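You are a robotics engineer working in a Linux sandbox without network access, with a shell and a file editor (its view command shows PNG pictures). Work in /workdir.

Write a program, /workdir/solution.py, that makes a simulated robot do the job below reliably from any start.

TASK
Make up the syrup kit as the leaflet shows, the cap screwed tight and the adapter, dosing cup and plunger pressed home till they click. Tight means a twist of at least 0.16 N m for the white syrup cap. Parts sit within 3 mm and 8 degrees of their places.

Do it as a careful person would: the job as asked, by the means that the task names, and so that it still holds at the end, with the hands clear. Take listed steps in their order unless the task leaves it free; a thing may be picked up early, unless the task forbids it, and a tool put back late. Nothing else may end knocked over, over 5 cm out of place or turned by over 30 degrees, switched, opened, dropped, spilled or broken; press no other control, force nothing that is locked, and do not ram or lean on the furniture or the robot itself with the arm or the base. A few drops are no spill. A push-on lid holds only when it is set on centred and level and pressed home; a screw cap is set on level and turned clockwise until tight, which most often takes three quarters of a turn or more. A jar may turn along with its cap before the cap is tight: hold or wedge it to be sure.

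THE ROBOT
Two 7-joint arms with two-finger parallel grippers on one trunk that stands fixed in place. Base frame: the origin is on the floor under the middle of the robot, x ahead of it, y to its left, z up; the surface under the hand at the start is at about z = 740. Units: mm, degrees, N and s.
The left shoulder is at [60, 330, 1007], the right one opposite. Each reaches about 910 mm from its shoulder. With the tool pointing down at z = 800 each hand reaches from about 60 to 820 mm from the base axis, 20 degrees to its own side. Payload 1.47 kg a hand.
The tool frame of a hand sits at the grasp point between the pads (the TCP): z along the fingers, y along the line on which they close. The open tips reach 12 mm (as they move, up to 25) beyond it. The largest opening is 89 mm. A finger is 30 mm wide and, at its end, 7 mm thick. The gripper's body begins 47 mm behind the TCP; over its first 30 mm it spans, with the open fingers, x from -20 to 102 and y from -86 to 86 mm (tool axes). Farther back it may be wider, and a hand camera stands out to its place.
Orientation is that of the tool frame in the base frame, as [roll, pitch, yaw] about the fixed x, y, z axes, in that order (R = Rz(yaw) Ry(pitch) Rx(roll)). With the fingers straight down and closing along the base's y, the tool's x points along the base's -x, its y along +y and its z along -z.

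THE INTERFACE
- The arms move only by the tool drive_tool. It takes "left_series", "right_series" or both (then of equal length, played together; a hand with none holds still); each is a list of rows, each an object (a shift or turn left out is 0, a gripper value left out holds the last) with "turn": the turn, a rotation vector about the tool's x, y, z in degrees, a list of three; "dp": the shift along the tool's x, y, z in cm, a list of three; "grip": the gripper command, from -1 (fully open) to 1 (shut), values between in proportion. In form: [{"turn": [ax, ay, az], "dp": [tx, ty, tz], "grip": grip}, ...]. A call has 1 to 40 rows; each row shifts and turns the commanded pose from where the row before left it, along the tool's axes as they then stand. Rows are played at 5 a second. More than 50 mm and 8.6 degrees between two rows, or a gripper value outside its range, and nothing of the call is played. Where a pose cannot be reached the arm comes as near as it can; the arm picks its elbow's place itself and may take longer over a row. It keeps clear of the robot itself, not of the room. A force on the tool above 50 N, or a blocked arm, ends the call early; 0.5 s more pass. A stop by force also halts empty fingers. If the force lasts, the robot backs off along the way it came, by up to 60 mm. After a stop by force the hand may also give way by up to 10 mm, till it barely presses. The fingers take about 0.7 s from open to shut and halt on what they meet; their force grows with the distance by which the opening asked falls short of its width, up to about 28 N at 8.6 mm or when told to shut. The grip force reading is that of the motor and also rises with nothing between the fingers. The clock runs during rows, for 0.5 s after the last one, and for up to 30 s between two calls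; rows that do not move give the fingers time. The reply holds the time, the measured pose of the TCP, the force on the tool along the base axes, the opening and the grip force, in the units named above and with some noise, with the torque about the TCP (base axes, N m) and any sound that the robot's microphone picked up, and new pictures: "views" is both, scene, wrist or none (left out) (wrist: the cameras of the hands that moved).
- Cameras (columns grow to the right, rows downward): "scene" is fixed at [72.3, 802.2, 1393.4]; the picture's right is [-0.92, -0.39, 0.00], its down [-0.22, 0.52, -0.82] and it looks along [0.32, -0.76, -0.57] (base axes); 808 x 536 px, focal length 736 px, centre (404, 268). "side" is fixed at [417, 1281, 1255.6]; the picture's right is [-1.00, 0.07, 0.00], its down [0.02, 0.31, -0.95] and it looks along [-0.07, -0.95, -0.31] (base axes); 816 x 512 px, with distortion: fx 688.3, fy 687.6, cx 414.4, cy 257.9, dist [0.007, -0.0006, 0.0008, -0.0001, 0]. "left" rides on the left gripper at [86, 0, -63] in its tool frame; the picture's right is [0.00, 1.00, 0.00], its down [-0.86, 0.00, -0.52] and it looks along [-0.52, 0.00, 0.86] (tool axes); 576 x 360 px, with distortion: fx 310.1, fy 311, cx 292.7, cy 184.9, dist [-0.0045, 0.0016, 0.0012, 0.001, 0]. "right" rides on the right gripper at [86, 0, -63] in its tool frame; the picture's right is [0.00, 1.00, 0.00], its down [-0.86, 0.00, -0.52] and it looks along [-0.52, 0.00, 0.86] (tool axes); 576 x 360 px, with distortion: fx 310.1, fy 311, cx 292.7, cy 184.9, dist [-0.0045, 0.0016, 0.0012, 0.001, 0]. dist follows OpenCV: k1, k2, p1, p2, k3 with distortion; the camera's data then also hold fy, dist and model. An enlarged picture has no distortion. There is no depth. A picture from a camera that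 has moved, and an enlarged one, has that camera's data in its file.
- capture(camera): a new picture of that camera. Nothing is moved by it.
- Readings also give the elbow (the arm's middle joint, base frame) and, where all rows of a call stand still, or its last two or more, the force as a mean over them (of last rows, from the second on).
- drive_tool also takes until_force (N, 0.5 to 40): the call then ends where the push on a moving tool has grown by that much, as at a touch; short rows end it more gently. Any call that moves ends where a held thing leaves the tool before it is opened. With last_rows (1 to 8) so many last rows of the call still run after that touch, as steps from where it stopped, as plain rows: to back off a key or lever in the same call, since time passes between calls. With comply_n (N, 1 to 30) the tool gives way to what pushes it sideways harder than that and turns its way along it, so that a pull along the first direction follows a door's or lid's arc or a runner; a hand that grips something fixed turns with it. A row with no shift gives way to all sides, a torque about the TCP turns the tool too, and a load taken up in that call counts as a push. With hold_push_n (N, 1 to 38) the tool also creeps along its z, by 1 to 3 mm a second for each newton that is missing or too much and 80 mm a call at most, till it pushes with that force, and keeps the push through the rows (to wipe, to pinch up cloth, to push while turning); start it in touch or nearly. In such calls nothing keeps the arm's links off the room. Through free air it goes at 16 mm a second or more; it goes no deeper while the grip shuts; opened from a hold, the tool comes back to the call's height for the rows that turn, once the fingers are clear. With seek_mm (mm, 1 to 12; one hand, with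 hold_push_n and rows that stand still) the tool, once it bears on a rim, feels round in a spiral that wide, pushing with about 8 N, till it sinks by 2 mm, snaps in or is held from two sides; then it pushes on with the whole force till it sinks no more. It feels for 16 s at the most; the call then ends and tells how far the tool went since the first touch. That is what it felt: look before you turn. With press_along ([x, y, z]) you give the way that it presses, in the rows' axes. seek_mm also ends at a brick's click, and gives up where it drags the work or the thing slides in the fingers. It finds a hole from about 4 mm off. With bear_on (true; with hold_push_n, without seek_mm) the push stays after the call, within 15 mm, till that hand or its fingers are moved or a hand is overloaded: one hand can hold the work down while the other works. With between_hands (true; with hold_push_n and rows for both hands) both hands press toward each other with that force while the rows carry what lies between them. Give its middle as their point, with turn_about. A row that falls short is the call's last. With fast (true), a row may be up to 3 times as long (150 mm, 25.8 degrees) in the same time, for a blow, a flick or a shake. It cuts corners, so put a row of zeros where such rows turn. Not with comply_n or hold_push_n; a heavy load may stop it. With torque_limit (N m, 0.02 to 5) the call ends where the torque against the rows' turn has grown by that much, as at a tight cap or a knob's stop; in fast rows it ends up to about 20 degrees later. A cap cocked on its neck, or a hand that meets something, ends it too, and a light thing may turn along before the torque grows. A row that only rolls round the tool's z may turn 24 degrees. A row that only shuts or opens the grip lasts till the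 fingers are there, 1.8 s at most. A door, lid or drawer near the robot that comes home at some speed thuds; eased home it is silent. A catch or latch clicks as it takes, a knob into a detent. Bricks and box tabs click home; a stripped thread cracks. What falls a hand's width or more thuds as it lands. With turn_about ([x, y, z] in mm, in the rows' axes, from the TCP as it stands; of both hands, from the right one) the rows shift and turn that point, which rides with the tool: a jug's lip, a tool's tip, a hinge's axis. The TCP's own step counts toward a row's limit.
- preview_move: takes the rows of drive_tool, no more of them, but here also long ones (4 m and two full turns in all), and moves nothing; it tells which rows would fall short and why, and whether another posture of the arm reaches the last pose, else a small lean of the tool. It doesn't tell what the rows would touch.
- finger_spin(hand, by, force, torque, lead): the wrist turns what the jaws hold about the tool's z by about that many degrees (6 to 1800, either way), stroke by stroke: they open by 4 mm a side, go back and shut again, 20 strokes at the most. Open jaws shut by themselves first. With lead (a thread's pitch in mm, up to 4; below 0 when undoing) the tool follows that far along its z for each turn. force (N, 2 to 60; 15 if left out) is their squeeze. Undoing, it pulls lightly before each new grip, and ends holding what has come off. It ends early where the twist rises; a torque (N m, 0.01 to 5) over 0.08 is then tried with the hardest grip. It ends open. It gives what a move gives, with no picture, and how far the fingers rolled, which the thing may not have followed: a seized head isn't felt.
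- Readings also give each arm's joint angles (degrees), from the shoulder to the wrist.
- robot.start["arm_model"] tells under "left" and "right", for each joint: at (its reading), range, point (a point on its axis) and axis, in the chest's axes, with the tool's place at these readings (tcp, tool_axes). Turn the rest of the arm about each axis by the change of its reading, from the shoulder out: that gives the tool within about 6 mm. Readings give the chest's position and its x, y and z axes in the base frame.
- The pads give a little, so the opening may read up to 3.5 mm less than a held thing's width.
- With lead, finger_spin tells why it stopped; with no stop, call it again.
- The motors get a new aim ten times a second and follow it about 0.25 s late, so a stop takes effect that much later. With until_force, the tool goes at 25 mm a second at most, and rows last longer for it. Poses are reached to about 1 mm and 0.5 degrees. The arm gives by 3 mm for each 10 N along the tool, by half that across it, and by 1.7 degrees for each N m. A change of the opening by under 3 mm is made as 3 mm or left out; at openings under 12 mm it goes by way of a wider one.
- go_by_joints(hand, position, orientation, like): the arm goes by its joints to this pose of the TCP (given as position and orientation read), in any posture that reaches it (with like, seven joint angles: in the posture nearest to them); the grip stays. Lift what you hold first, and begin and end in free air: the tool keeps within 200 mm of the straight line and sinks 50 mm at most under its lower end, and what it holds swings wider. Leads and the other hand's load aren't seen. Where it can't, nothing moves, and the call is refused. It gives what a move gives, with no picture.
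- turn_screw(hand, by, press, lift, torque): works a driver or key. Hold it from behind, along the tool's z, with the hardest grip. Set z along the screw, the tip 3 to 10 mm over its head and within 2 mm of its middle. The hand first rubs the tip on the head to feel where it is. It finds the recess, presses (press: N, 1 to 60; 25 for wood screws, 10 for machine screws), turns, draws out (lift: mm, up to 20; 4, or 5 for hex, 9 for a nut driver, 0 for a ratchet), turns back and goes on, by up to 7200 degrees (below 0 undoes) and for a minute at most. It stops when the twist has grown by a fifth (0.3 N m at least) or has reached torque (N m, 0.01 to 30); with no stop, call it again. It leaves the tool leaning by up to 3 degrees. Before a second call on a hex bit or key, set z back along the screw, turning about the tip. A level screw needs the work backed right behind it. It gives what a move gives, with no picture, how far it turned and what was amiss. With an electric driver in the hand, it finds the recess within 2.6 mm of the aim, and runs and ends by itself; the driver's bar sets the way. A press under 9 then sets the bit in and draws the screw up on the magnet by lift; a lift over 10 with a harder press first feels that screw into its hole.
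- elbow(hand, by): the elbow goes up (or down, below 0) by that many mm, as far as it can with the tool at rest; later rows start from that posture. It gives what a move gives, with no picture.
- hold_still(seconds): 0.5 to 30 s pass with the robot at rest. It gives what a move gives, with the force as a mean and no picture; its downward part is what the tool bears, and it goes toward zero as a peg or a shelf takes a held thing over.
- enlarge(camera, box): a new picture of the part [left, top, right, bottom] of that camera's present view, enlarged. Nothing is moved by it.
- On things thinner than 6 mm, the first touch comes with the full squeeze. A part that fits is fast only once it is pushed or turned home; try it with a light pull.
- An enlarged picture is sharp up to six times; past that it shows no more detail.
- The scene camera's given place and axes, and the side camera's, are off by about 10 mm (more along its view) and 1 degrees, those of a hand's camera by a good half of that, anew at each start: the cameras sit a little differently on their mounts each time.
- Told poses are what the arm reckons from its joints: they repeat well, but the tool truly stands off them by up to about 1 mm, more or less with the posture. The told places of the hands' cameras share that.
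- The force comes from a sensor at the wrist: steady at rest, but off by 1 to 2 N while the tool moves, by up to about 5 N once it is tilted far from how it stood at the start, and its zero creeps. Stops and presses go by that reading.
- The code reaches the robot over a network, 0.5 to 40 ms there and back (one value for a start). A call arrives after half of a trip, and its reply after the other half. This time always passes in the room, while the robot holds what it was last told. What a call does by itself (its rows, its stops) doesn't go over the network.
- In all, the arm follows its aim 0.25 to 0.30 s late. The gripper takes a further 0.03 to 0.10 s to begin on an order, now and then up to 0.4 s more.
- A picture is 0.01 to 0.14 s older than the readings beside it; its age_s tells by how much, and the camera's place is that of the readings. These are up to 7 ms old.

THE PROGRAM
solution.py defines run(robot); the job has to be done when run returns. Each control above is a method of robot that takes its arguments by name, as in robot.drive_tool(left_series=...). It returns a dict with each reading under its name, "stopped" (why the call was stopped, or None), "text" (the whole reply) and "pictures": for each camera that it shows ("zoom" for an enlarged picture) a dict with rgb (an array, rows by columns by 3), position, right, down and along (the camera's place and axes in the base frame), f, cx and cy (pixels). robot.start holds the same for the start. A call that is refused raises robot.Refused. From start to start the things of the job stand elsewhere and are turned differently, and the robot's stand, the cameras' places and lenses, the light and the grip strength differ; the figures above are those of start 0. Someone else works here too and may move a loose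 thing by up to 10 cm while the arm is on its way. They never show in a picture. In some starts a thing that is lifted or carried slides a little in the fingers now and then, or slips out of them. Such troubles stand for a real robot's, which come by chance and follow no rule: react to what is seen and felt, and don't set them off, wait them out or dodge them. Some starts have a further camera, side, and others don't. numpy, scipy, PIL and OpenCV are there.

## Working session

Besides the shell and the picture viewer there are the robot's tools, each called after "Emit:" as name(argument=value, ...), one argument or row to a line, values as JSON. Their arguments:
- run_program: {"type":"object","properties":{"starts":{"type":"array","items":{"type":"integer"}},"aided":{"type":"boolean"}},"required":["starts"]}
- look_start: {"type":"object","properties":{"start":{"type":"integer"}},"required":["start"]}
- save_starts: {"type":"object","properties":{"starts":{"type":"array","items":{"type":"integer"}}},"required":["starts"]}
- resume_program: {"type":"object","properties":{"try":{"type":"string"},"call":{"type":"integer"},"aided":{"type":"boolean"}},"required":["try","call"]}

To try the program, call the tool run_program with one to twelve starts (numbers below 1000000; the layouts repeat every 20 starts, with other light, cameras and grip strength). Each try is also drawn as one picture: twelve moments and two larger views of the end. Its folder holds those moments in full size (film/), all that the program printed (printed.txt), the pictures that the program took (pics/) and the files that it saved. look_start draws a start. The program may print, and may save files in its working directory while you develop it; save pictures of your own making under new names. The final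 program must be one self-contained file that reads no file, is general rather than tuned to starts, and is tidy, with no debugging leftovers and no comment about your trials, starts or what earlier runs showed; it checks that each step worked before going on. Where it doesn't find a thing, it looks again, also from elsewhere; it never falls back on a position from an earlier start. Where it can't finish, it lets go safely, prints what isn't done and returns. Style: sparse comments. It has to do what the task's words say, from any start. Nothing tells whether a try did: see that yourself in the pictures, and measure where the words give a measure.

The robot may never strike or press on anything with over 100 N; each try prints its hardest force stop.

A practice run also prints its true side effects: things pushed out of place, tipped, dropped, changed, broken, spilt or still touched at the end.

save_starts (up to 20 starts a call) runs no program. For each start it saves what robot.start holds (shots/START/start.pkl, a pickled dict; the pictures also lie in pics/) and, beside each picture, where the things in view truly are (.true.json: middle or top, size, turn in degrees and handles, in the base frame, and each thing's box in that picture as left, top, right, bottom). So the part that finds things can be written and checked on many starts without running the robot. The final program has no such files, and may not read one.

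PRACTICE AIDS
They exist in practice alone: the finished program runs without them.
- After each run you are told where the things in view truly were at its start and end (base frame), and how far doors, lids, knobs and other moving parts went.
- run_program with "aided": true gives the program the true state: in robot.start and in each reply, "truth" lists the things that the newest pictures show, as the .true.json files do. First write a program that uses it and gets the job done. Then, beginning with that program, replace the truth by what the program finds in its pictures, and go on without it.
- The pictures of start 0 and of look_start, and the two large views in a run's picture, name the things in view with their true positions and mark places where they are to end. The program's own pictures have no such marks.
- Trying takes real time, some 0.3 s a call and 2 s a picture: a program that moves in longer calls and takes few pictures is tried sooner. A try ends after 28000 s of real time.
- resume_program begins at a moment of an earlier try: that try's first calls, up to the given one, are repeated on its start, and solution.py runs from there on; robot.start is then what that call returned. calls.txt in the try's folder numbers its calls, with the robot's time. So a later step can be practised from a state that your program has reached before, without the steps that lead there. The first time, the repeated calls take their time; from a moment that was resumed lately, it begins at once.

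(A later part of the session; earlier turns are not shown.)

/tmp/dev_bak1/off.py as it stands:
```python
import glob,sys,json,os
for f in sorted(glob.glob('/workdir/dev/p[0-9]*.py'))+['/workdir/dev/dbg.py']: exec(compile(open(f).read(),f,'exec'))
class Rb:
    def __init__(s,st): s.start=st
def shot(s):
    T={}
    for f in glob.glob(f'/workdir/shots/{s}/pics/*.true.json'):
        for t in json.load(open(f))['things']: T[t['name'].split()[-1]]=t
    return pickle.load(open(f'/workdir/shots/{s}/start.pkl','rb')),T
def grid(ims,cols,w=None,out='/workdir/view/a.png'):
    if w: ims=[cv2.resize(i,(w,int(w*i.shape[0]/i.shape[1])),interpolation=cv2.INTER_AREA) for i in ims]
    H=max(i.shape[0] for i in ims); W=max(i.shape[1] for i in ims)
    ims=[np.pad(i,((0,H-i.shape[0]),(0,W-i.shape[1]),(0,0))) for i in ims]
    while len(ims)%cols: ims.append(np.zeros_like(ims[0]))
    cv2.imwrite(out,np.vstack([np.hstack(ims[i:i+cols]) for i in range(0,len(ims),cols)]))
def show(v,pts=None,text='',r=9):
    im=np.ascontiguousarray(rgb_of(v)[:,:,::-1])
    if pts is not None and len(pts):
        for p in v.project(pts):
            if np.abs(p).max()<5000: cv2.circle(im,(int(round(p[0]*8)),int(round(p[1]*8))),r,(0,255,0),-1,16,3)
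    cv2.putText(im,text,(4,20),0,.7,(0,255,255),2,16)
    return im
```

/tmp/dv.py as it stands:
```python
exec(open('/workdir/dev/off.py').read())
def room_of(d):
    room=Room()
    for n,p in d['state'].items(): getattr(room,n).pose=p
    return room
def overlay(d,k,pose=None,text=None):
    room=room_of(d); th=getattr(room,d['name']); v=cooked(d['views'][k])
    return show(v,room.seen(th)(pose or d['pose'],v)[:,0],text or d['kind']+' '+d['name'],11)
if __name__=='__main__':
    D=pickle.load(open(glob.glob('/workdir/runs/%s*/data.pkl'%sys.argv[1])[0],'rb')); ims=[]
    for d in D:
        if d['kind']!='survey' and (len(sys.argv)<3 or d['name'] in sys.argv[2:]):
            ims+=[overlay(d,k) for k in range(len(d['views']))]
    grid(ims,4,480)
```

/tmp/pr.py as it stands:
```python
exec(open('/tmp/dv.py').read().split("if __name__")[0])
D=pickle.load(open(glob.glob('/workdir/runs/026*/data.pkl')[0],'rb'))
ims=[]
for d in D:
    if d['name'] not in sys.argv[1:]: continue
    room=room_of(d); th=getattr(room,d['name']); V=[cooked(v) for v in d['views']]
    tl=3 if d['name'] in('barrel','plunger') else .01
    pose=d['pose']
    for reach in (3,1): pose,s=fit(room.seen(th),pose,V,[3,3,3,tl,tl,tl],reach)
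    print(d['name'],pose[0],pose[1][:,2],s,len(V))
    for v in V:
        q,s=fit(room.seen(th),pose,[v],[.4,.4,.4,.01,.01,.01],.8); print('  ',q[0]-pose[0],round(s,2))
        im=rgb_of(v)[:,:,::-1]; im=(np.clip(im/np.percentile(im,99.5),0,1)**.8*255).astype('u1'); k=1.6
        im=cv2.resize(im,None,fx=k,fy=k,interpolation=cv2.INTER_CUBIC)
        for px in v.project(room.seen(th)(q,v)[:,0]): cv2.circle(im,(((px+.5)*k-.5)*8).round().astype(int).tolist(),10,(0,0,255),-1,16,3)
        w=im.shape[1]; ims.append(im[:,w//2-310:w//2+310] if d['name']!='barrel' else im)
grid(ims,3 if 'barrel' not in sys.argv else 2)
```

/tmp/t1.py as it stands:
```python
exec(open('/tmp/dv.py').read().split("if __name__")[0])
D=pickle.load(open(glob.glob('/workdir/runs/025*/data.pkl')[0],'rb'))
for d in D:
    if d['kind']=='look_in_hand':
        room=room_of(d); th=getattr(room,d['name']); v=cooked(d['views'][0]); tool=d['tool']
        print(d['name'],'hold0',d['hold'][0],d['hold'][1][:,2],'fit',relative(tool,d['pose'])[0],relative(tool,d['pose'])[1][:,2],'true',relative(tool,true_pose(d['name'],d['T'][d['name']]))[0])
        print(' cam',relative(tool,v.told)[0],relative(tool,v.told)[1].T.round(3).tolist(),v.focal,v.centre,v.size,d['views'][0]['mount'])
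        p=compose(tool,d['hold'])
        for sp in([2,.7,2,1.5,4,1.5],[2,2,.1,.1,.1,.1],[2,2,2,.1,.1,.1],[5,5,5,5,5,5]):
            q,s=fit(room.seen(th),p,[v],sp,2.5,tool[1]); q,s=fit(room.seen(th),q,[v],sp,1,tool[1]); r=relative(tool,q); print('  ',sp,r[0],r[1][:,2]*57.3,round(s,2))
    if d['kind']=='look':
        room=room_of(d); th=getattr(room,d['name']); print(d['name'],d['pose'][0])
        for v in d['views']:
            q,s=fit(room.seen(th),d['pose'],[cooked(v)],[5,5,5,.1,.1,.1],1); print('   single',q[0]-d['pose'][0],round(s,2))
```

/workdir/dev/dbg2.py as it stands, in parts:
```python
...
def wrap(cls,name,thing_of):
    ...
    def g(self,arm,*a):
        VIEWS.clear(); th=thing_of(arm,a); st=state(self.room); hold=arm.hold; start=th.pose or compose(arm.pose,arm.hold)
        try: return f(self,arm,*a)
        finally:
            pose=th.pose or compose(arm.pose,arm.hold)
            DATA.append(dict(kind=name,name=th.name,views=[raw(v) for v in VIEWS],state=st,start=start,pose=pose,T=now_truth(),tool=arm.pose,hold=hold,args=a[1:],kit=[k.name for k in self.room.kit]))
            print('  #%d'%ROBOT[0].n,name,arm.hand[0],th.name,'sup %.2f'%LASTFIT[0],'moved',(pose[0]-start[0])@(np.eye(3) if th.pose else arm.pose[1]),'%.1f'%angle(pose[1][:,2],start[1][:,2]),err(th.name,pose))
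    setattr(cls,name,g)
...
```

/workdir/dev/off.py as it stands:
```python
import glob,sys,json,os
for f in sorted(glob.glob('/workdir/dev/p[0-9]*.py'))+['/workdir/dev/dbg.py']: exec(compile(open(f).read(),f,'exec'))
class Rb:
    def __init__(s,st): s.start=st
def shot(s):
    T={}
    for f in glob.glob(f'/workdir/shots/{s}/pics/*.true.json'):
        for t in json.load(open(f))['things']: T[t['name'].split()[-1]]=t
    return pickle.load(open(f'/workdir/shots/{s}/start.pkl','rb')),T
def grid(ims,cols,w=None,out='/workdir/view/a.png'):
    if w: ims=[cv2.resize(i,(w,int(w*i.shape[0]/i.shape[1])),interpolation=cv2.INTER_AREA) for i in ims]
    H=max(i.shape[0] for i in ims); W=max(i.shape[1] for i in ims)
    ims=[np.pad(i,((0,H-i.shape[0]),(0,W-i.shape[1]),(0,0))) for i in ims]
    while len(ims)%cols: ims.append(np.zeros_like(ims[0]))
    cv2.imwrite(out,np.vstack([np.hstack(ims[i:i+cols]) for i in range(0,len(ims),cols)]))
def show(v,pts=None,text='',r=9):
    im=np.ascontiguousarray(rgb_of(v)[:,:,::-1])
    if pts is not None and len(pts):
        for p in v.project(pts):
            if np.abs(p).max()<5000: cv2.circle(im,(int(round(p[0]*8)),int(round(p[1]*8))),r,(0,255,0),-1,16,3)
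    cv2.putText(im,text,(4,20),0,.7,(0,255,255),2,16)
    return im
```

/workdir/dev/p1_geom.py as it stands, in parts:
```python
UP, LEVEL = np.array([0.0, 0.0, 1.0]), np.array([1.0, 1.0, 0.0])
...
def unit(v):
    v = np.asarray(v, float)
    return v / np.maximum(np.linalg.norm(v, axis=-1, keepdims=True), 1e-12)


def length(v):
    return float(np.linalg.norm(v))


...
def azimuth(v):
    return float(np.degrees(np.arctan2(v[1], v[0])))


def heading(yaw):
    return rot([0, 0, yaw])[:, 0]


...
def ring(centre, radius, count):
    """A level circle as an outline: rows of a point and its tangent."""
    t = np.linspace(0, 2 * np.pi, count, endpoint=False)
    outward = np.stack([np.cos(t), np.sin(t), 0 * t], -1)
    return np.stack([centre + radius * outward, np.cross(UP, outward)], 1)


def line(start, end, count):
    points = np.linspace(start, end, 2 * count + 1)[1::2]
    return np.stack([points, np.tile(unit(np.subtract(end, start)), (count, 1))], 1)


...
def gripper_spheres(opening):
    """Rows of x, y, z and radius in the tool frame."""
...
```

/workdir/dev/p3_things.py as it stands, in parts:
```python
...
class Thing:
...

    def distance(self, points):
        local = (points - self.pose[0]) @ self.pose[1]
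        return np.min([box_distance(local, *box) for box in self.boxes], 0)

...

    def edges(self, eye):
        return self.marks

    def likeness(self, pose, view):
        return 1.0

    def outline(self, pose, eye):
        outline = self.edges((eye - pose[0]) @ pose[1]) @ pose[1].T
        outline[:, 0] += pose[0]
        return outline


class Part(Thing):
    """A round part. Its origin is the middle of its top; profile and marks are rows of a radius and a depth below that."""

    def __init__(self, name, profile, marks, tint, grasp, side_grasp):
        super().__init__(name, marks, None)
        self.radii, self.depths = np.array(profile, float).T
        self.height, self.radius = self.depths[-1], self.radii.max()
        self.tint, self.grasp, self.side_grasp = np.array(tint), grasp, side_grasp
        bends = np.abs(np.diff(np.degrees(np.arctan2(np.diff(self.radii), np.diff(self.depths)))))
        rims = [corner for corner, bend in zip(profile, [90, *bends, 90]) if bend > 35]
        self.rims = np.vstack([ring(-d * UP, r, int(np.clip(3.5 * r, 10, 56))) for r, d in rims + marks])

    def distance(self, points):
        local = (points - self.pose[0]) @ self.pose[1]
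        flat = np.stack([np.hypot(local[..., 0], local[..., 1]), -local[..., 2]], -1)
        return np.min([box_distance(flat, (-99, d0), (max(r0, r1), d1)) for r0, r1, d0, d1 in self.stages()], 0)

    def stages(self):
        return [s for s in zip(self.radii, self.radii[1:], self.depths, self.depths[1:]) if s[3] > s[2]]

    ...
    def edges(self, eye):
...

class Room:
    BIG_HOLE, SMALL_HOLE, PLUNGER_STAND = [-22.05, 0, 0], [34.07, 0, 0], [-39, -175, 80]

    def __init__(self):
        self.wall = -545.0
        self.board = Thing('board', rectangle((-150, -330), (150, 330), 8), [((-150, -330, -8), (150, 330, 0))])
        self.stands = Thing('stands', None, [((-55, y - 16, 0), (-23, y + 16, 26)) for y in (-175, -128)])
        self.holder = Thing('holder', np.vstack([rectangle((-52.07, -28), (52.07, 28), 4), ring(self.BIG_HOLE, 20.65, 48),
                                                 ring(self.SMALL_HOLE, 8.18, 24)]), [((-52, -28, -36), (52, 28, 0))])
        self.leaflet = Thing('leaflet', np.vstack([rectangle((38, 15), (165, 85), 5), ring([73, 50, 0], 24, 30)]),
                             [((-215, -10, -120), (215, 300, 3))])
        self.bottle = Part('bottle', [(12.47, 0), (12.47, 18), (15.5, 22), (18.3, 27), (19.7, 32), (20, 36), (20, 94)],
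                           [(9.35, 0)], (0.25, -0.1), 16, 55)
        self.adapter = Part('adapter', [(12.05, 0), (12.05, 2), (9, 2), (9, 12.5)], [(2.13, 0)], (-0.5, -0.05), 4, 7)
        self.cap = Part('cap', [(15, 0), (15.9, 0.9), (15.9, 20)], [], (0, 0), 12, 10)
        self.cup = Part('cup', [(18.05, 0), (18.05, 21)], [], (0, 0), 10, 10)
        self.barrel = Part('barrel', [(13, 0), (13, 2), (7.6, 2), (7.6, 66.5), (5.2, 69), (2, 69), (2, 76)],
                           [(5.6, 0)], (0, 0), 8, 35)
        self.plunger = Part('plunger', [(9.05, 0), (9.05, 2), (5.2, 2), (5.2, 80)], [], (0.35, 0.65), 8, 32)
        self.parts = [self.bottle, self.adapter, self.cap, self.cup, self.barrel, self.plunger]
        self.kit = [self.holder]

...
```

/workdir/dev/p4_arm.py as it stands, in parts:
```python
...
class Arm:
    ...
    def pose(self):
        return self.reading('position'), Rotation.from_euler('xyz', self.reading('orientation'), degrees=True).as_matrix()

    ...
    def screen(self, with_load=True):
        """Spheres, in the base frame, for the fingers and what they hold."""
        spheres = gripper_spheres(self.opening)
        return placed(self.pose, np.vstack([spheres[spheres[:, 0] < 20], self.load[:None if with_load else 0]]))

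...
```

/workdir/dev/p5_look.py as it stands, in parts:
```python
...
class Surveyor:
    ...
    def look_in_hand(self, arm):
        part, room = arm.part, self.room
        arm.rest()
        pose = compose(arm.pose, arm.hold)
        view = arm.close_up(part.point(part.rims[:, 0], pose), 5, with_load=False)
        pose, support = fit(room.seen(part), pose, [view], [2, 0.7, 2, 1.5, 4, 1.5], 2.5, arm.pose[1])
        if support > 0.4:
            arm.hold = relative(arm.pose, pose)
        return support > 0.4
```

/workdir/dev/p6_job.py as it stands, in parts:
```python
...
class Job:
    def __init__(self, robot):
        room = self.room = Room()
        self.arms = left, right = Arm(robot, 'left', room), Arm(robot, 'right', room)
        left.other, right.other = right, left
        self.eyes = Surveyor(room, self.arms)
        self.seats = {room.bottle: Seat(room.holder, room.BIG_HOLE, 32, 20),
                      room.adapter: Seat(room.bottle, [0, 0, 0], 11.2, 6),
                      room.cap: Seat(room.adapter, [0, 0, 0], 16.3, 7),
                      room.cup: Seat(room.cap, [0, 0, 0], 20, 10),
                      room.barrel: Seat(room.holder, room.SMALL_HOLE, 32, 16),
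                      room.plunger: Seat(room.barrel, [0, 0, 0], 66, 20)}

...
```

View /workdir/view/b.png

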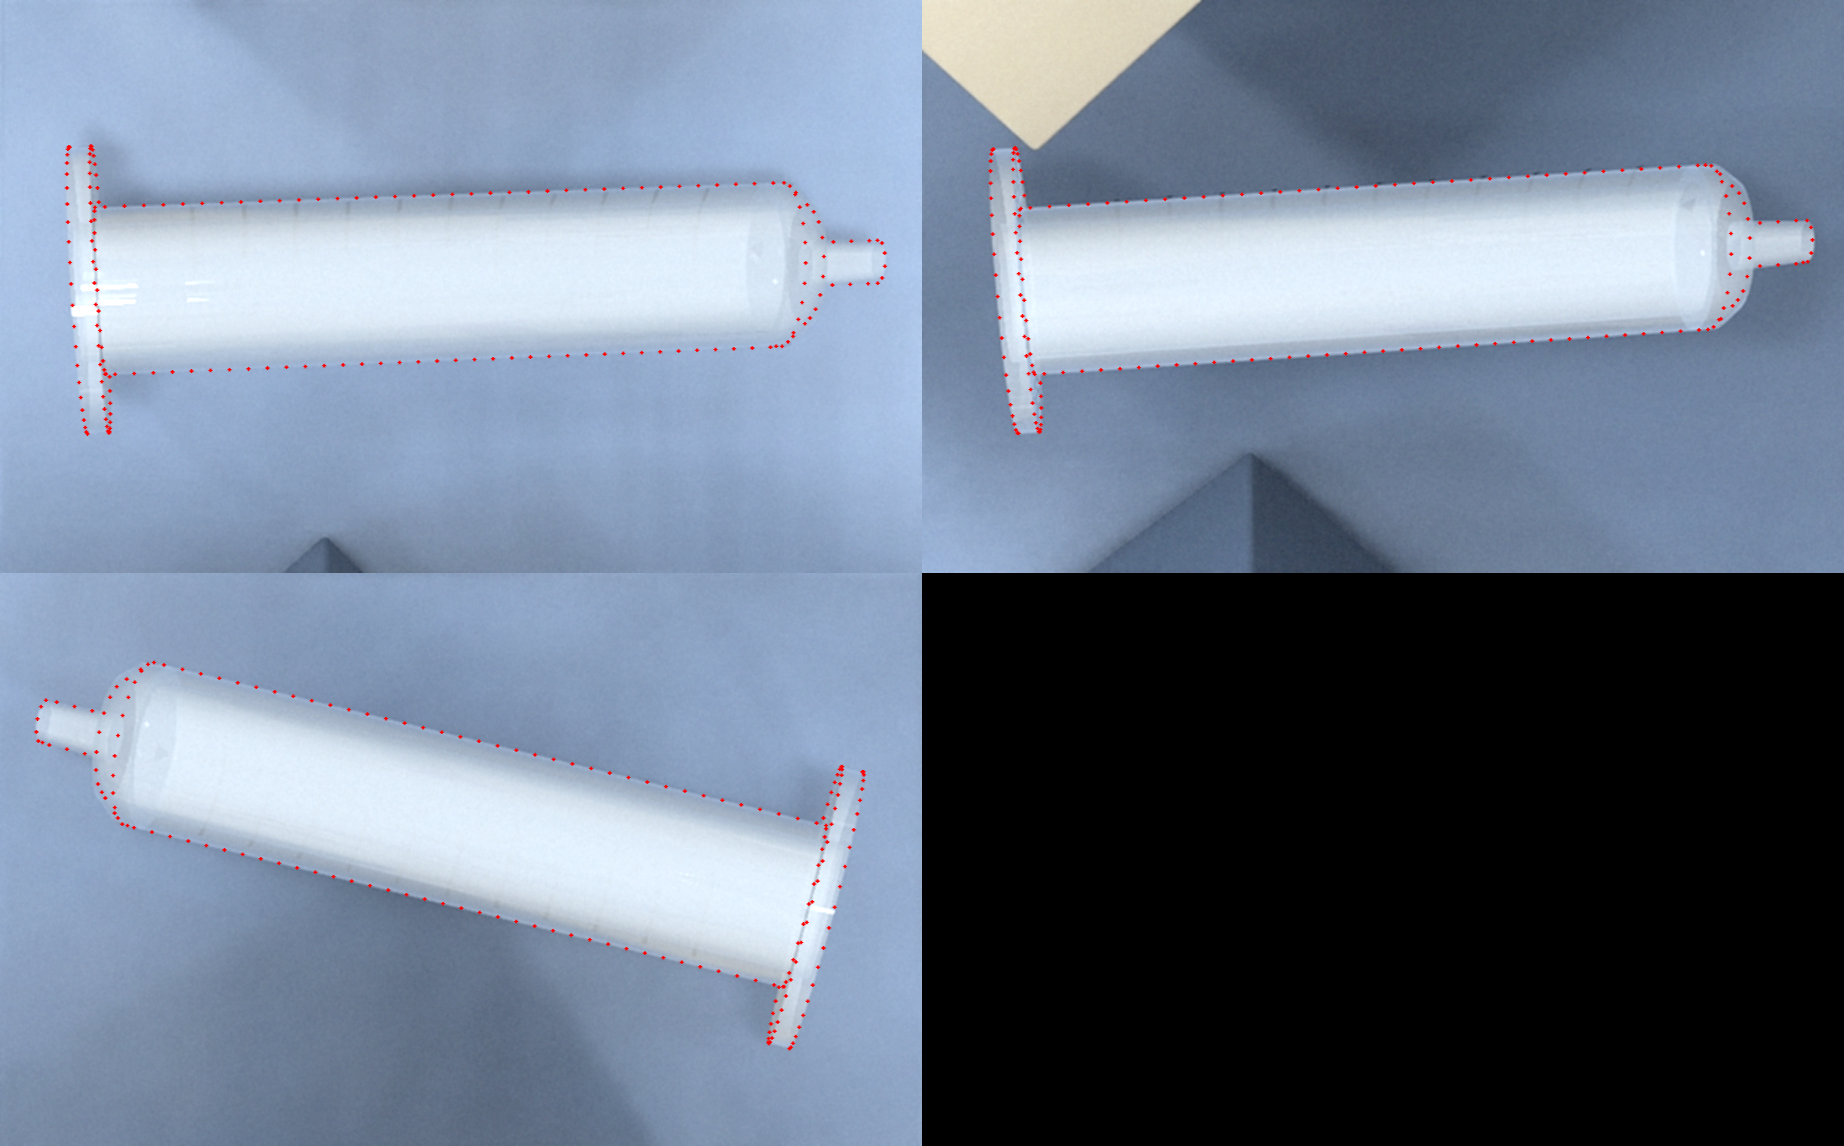

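View /workdir/view/a.png

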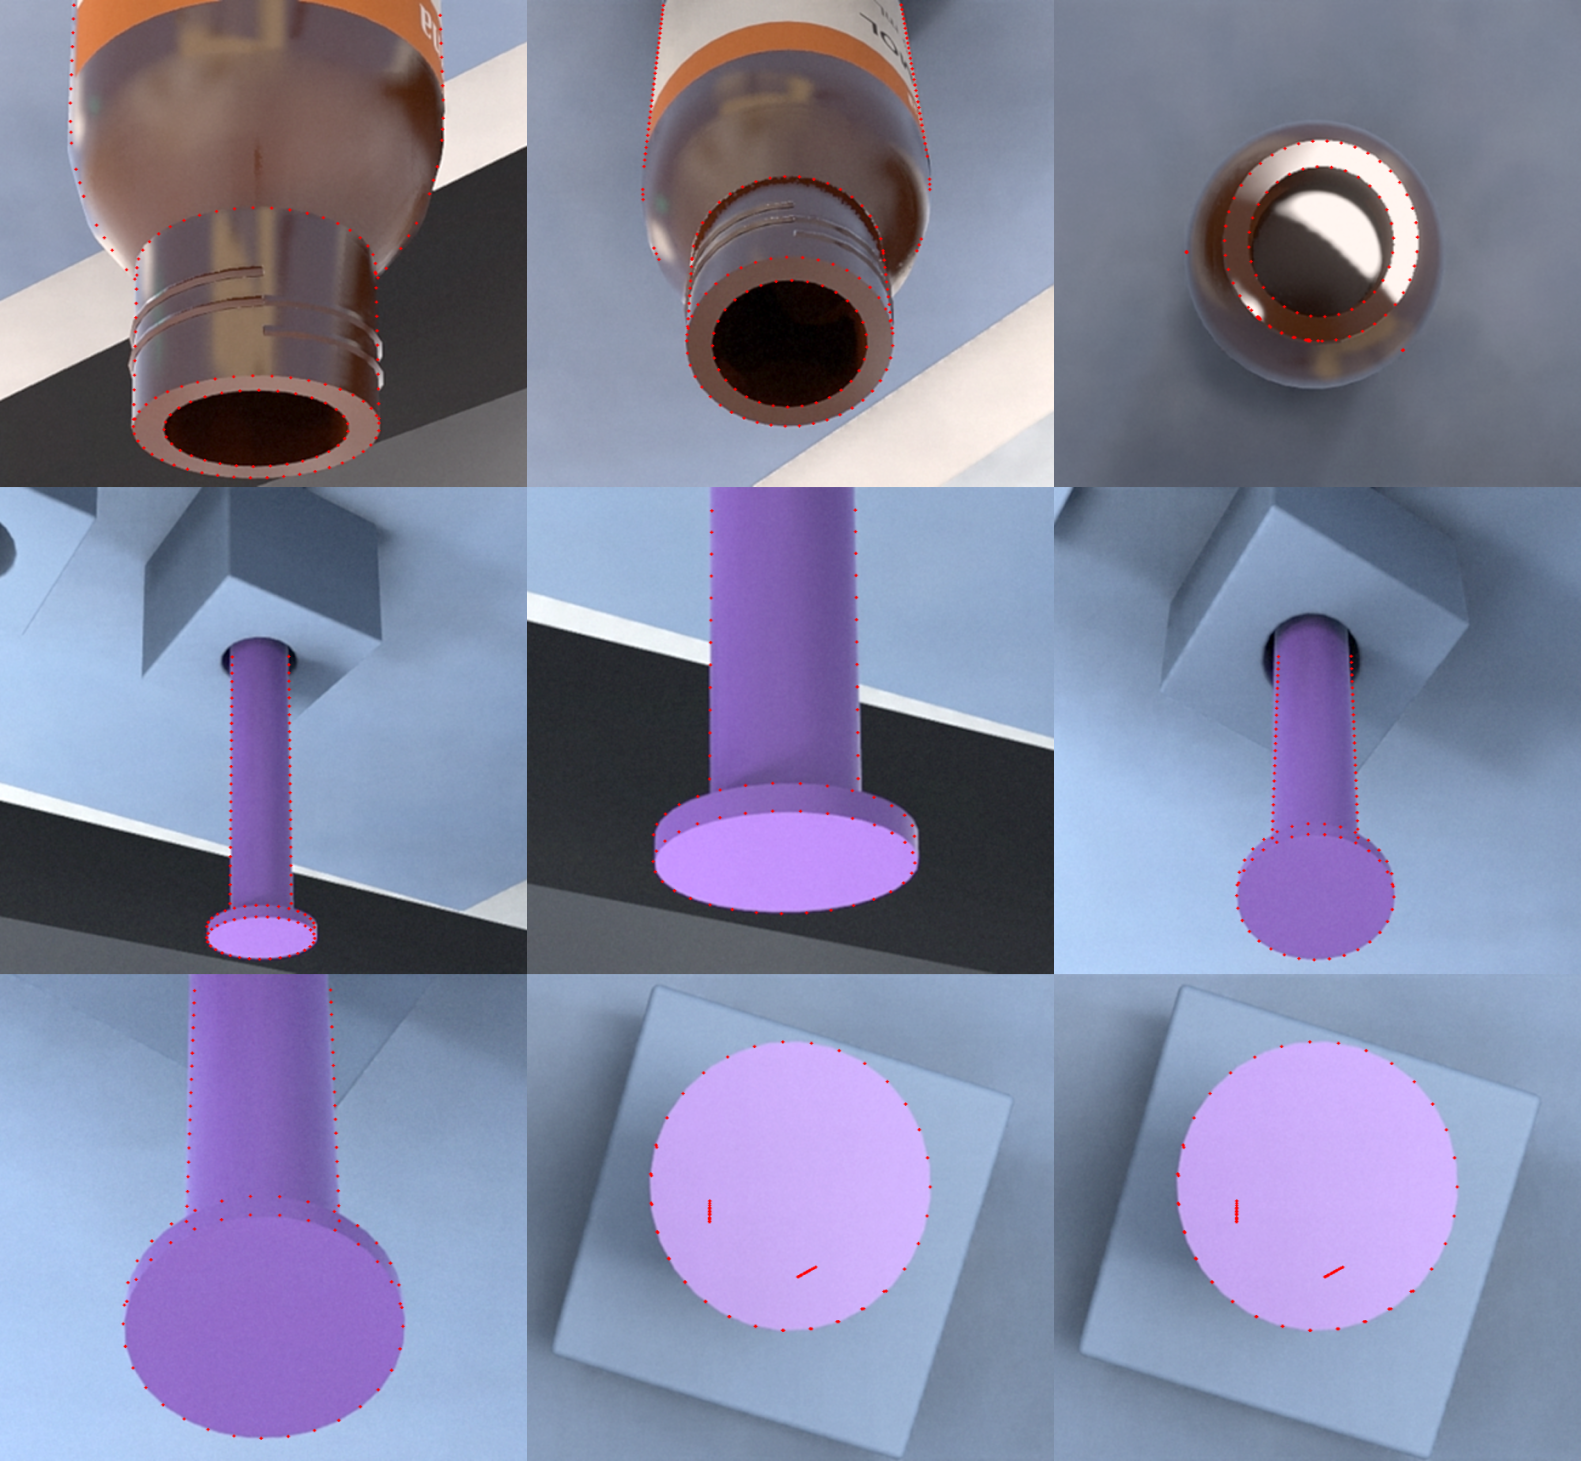

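```bash
cd /workdir; python3 - <<'EOF'
p='dev/p3_things.py'; s=open(p).read()
a=s.index("        bends = np.abs("); b=s.index("    def distance(self, points):\n        local = (points - self.pose[0]) @ self.pose[1]\n        flat")
s=s[:a]+'''        faces = np.vstack([[0, 1], unit(np.column_stack([np.diff(self.depths), np.diff(self.radii)])), [0, -1]])
        corners = [(r, d, faces[i], faces[i + 1]) for i, (r, d) in enumerate(profile)]
        corners += [(r, d, *[[1, 0] if d else [0, 1]] * 2) for r, d in marks]
        rims, normals, sharp = [], [], []
        for r, d, above, below in corners:
            rims.append(ring(-d * UP, r, int(np.clip(3.5 * r, 10, 56))))
            outward = unit(rims[-1][:, 0] * LEVEL)
            normals.append(np.stack([outward * face[0] + UP * face[1] for face in (above, below)], 1))
            sharp += [not 0.8 < np.dot(above, below) < 1] * len(outward)
        self.rims, self.normals, self.sharp = np.vstack(rims), np.vstack(normals), np.array(sharp)

'''+s[b:]
a=s.index("    def edges(self, eye):\n        pieces"); b=s.index("class Room:")
s=s[:a]+'''    def edges(self, eye):
        facing = (self.normals * (eye - self.rims[:, :1])).sum(-1) > 0
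        pieces = [self.rims[np.where(self.sharp, facing.any(1), facing[:, 0] != facing[:, 1])]]
        for r0, r1, d0, d1 in self.stages():
            cosine = (r0 - (r1 - r0) / (d1 - d0) * (eye[2] + d0)) / max(np.hypot(eye[0], eye[1]), 1e-6)
            for side in (1, -1) if abs(cosine) < 0.97 and d1 - d0 > 2.2 else ():
                outward = heading(azimuth(eye) + side * np.degrees(np.arccos(cosine)))
                count = int((d1 - d0) * length(unit(eye) * LEVEL) / 1.2) + 1
                pieces.append(line(r0 * outward - d0 * UP, r1 * outward - d1 * UP, count))
        outline = np.vstack(pieces)
        points, rays = outline[:, :1], eye - outline[:, :1]
        depths = np.concatenate([self.depths[:-1] + 0.01, np.linspace(0, self.height, 30)])
        shares = (-depths - points[..., 2]) / np.where(rays[..., 2], rays[..., 2], 1e-9)
        away = np.linalg.norm((points + shares[..., None] * rays)[..., :2], axis=-1)
        return outline[~((shares > 0.002) & (away < np.interp(depths, self.depths, self.radii) - 0.08)).any(1)]


'''+s[b:]
a=s.index("        self.bottle = Part("); b=s.index("        self.parts = ")
s=s[:a]+'''        self.bottle = Part('bottle', [(12.47, 0), (12.47, 18), (20.1, 32), (20.1, 94)], [(9.35, 0)], (0.25, -0.1), 16, 55)
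        self.adapter = Part('adapter', [(12.05, 0), (12.05, 1.8), (9.05, 1.8), (9.05, 11.2), (7.8, 12.6)], [(2.15, 0)],
                            (-0.5, -0.05), 4, 7)
        self.cap = Part('cap', [(15, 0), (15.9, 0.9), (15.9, 20)], [], (0, 0), 12, 10)
        self.cup = Part('cup', [(18.05, 0), (18.05, 20.3)], [(18.05, 5), (18.05, 10), (18.05, 15)], (0, 0), 9, 10)
        self.barrel = Part('barrel', [(13, 0), (13, 2), (7.6, 2), (7.6, 66.8), (5.2, 70), (2, 70), (2, 76)],
                           [(6.3, 0)], (0, 0), 8, 35)
        self.plunger = Part('plunger', [(9.05, 0), (9.05, 2), (5.25, 2), (5.25, 80)], [], (0.35, 0.65), 8, 32)
'''+s[b:]
open(p,'w').write(s)
p='dev/p4_arm.py'; s=open(p).read()
s=s.replace("spheres = gripper_spheres(self.opening)\n        return placed","spheres = gripper_spheres(self.opening) + [0, 0, 0, 1.5]\n        return placed")
open(p,'w').write(s)
p='dev/p5_look.py'; s=open(p).read()
s=s.replace("[2, 0.7, 2, 1.5, 4, 1.5]","[1.5, 0.7, 1, 4, 4, 4]")
open(p,'w').write(s)
p='dev/p6_job.py'; s=open(p).read()
s=s.replace("[0, 0, 0], 11.2, 6)","[0, 0, 0], 10.8, 6)").replace("[0, 0, 0], 20, 10)","[0, 0, 0], 20.3, 10)")
open(p,'w').write(s)
p='dev/dbg2.py'; s=open(p).read()
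s=s.replace("VIEWS.clear(); th=","VIEWS.clear(); th=").replace("""'moved',(pose[0]-start[0])@(np.eye(3) if th.pose else arm.pose[1])""","""'moved',(pose[0]-start[0]) if th.pose else arm.hold[0]-hold[0]""")
open(p,'w').write(s)
EOF
python3 /tmp/pr.py adapter cup bottle barrel plunger | grep -v '^ '; python3 /tmp/t1.py | tail -5; dev/mk.sh dev/dbg.py dev/dbg2.py dev/c2.py
```

```text
bottle [351.76 101.92 842.65] [0. 0. 1.] 0.6767241379310345 3
adapter [440.45 234.38 760.53] [ 0. -0.  1.] 0.9659574468085106 3
cup [510.02 -56.54 768.71] [ 0. -0.  1.] 0.7630331753554502 3
barrel [396.73 -22.31 761.76] [-0.71  0.7   0.08] 0.635036496350365 3
plunger [ 372.52 -129.55  827.93] [0.01 0.01 1.  ] 0.7580993520518359 6
 cam [ 86.08  -1.2  -63.05] [[0.0, 1.0, 0.001], [-0.856, 0.001, -0.517], [-0.517, -0.001, 0.856]] [1173.3 1173.3] [237.4 -83.9] [576 358] [-5.01  0.7   5.33 -0.56  0.08 -0.28]
   [2, 0.7, 2, 1.5, 4, 1.5] [ 0.14 -1.45 19.6 ] [  0.28   2.2  -57.26] 0.95
   [2, 2, 0.1, 0.1, 0.1, 0.1] [-0.25 -1.33 20.17] [ -0.3    0.13 -57.3 ] 0.68
   [2, 2, 2, 0.1, 0.1, 0.1] [ 1.23 -1.42 18.41] [ -0.29   0.13 -57.3 ] 0.75
   [5, 5, 5, 5, 5, 5] [ 0.17 -1.45 19.57] [  0.25   2.27 -57.25] 0.95
```

Emit:
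run_program(
  starts=[12],
  aided=true,
)

```text
start 12: the program ran to its end; ended at 498 s after 389 calls; force stops 0; side effects: syrup board is still touched; picture: runs/027_start12/film.png
truly, at the start (base frame, mm): beige kit holder middle [451.0, 43.0, 766.0], turned -93.0 degrees; brown syrup bottle middle [351.0, 102.0, 795.0], turned -47.0 degrees; oral syringe barrel middle [423.0, -48.0, 758.0], turned -134.0 degrees; teal neck adapter middle [441.0, 234.0, 754.0], turned -175.0 degrees; white syrup cap middle [376.0, 208.0, 758.0], turned -53.0 degrees; clear dosing cup middle [509.0, -56.0, 759.0], turned 81.0 degrees; purple plunger middle [373.0, -128.0, 788.0], turned -93.0 degrees; syrup work board middle [421.0, 45.0, 757.0], turned -93.0 degrees; syrup leaflet middle [744.0, 62.0, 873.0], turned -87.0 degrees
truly, at the end (base frame, mm): beige kit holder middle [454.0, 41.0, 766.0], turned -99.0 degrees; brown syrup bottle middle [459.0, 63.0, 799.0], turned -120.0 degrees; oral syringe barrel middle [421.0, -52.0, 758.0], turned -135.0 degrees; teal neck adapter middle [459.0, 63.0, 841.0], turned 114.0 degrees; white syrup cap middle [459.0, 63.0, 841.0], turned 81.0 degrees; clear dosing cup middle [459.0, 63.0, 842.0], turned 95.0 degrees; purple plunger middle [373.0, -128.0, 788.0], turned -93.0 degrees; syrup work board middle [421.0, 45.0, 757.0], turned -93.0 degrees; syrup leaflet middle [744.0, 62.0, 873.0], turned -87.0 degrees
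 t 221.2 [453.1, 64.4, 873.0] F [0.1, -0.2, 0.4] Tz -0.01 w 0.0 stop 5 (left): FORCE
     l drive t 227.3 [452.9, 64.5, 871.1] F [-0.7, 0.5, 24.1] Tz 0.0 w 0.0 heard: snap
#190 pick_up cap
  #198 look l cap sup 0.67 moved [0.35 0.01 1.27] 1.0 err [0.35 0.01 1.27] 1.0
#205 set_in 
  #213 look l adapter sup 0.96 moved [ 0.39 -0.17 -1.49] 1.6 err [-0.42  0.37  0.15] 0.2
  #215 look_in_hand l cap sup 0.74 moved [-0.26 -0.13  0.54] 1.9 err [0.15 0.39 0.13] 1.9
     l drive t 261.7 [453.5, 64.5, 868.8] F [0.6, -0.2, 0.4] Tz -0.01 w 31.1 stop 10 (left): FORCE
#220 screw left 
  #232 look l cap sup 0.42 moved [ 1.78 -1.04  2.21] 1.0 err [0.37 0.34 0.56] 1.0
#232 tighten cap
  #240 look l cap sup 0.65 moved [-0.    0.52  0.77] 1.8 err [0.36 0.86 1.33] 1.0
  #247 look l cap sup 0.76 moved [-0.05 -0.76 -1.42] 1.3 err [ 0.31  0.1  -0.09] 1.0
#250 screw left 
  #265 look l cap sup 0.78 moved [ 0.97 -0.78 -1.6 ] 0.5 err [-0.72  0.32  0.31] 1.3
#271 screw left 
  #286 look l cap sup 0.70 moved [ 1.36 -0.5  -0.44] 0.4 err [-0.36 -0.19  0.87] 1.0
#292 screw left 
     l drive t 389.5 [456.7, 61.5, 861.6] F [0.2, 0.2, 1.1] Tz -0.01 w 31.1 stop 22 (left): the torque grew by the amount asked
#300 pick_up cup
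  #314 look r cup sup 0.47 moved [ 0.26 -0.17 -1.13] 0.6 err [ 0.26 -0.17 -1.13] 0.6
#321 set_in 
  #329 look r cap sup 0.44 moved [-0.17 -0.99 -0.65] 0.2 err [-0.54 -0.18  0.23] 1.1
  #331 look_in_hand r cup sup 0.90 moved [-1.48 -0.3   0.13] 1.4 err [-1.09 -0.74 -2.26] 0.7
     r drive t 433.8 [458.3, 62.5, 885.4] F [-0.4, 0.1, 0.1] Tz 0.01 w 34.4 stop 5 (right): FORCE
     r drive t 437.0 [459.8, 63.4, 867.7] F [-0.6, 0.0, 1.7] Tz 0.0 w 34.4 the right tool went since the first touch: [0.8, 0.2, -17.0] stop 3 (right): it sank and bears again, or is held from two sides
  #344 look r cup sup 0.80 moved [0.95 0.9  0.94] 0.2 err [ 0.42 -0.27 -0.84] 0.2
#344 press cup
  #352 look r cup sup 0.71 moved [ 0.01 -0.18  0.22] 0.1 err [ 0.42 -0.45 -0.61] 0.2
     r drive t 458.4 [458.5, 61.2, 878.3] F [-0.5, -0.1, 0.5] Tz 0.0 w 0.0 stop 5 (right): FORCE
     r drive t 463.0 [458.3, 61.0, 876.4] F [-1.5, -0.6, 17.9] Tz -0.01 w 0.0 heard: snap
#362 pick_up barrel
  #378 look l barrel sup 0.98 moved [-3.68 -3.57  0.  ] 1.6 err [-2.15 -0.04  0.  ] 2.6
  #387 look l barrel sup 0.95 moved [ 0.03 -0.27  1.08] 0.2 err [-2.11 -0.31  1.08] 2.7
     l drive t 497.8 [406.0, -39.1, 789.6] F [-0.1, 0.8, 0.5] Tz 0.08 w 20.9 stop 5 (left): FORCE
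TROUBLE the fingers met something beside the barrel
```

```bash
cd /workdir; head -22 runs/027_start12/printed.txt | cut -c1-170; python3 /tmp/dv.py 027 cap cup barrel; python3 -c "
import cv2
a=cv2.imread('/workdir/view/a.png'); print(a.shape)"
```

```text
mount [-4.82  0.96  5.06 -0.46  0.02 -0.25] err [-0.41  0.62  0.18] 0.0
mount [-2.99 -3.14  4.37 -0.02 -0.22  0.65] err [ 0.12 -0.34  0.15] 0.0
err [ 0.23 -0.32  0.08] 0.3 err [-2.51 -1.13  3.23] 0.8 err [ 1.83 -0.74 -0.43] 0.0
#91 pick_up bottle
  #100 look r bottle sup 0.77 moved [ 0.55 -0.6   0.59] 0.6 err [ 0.55 -0.6   0.59] 0.6
#107 set_in 
  #115 look r holder sup 0.95 moved [ 0.03 -0.16 -0.02] 0.1 err [ 0.14 -0.5   0.13] 0.1
  #117 look_in_hand r bottle sup 0.69 moved [-0.14 -0.42 -0.02] 0.6 err [-1.15 -0.44 -0.  ] 0.1
     r drive t 156.5 [453.0, 64.1, 854.9] F [-0.2, 0.1, -0.2] Tz 0.0 w 23.9 stop 19 (right): FORCE
  #131 look r bottle sup 0.89 moved [ 0.77 -0.59 -0.63] 0.5 err [-0.1  -0.06  0.49] 0.5
#131 pick_up adapter
  #143 look l adapter sup 0.92 moved [-0.5   0.16  1.04] 0.5 err [-0.5   0.16  1.04] 0.5
#147 set_in 
  #155 look l bottle sup 0.84 moved [-0.14  0.57  0.24] 0.4 err [-0.23  0.51  0.73] 0.4
  #157 look_in_hand l adapter sup 0.96 moved [ 0.24 -0.09 -0.15] 0.5 err [-0.58  0.72 -0.61] 0.6
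     l drive t 200.5 [453.6, 64.4, 871.0] F [0.0, 0.1, 0.2] Tz 0.0 w 23.9 stop 8 (left): FORCE
  #171 look l adapter sup 0.92 moved [0.14 0.27 0.19] 0.6 err [-0.09  0.78  0.22] 0.6
#171 press adapter
  #179 look l adapter sup 0.95 moved [ 0.28 -0.24  0.62] 0.8 err [0.19 0.54 0.84] 1.4
     l drive t 221.2 [453.1, 64.4, 873.0] F [0.1, -0.2, 0.4] Tz -0.01 w 0.0 stop 5 (left): FORCE
     l drive t 227.3 [452.9, 64.5, 871.1] F [-0.7, 0.5, 24.1] Tz 0.0 w 0.0 heard: snap
#190 pick_up cap
(2086, 1920, 3)
```

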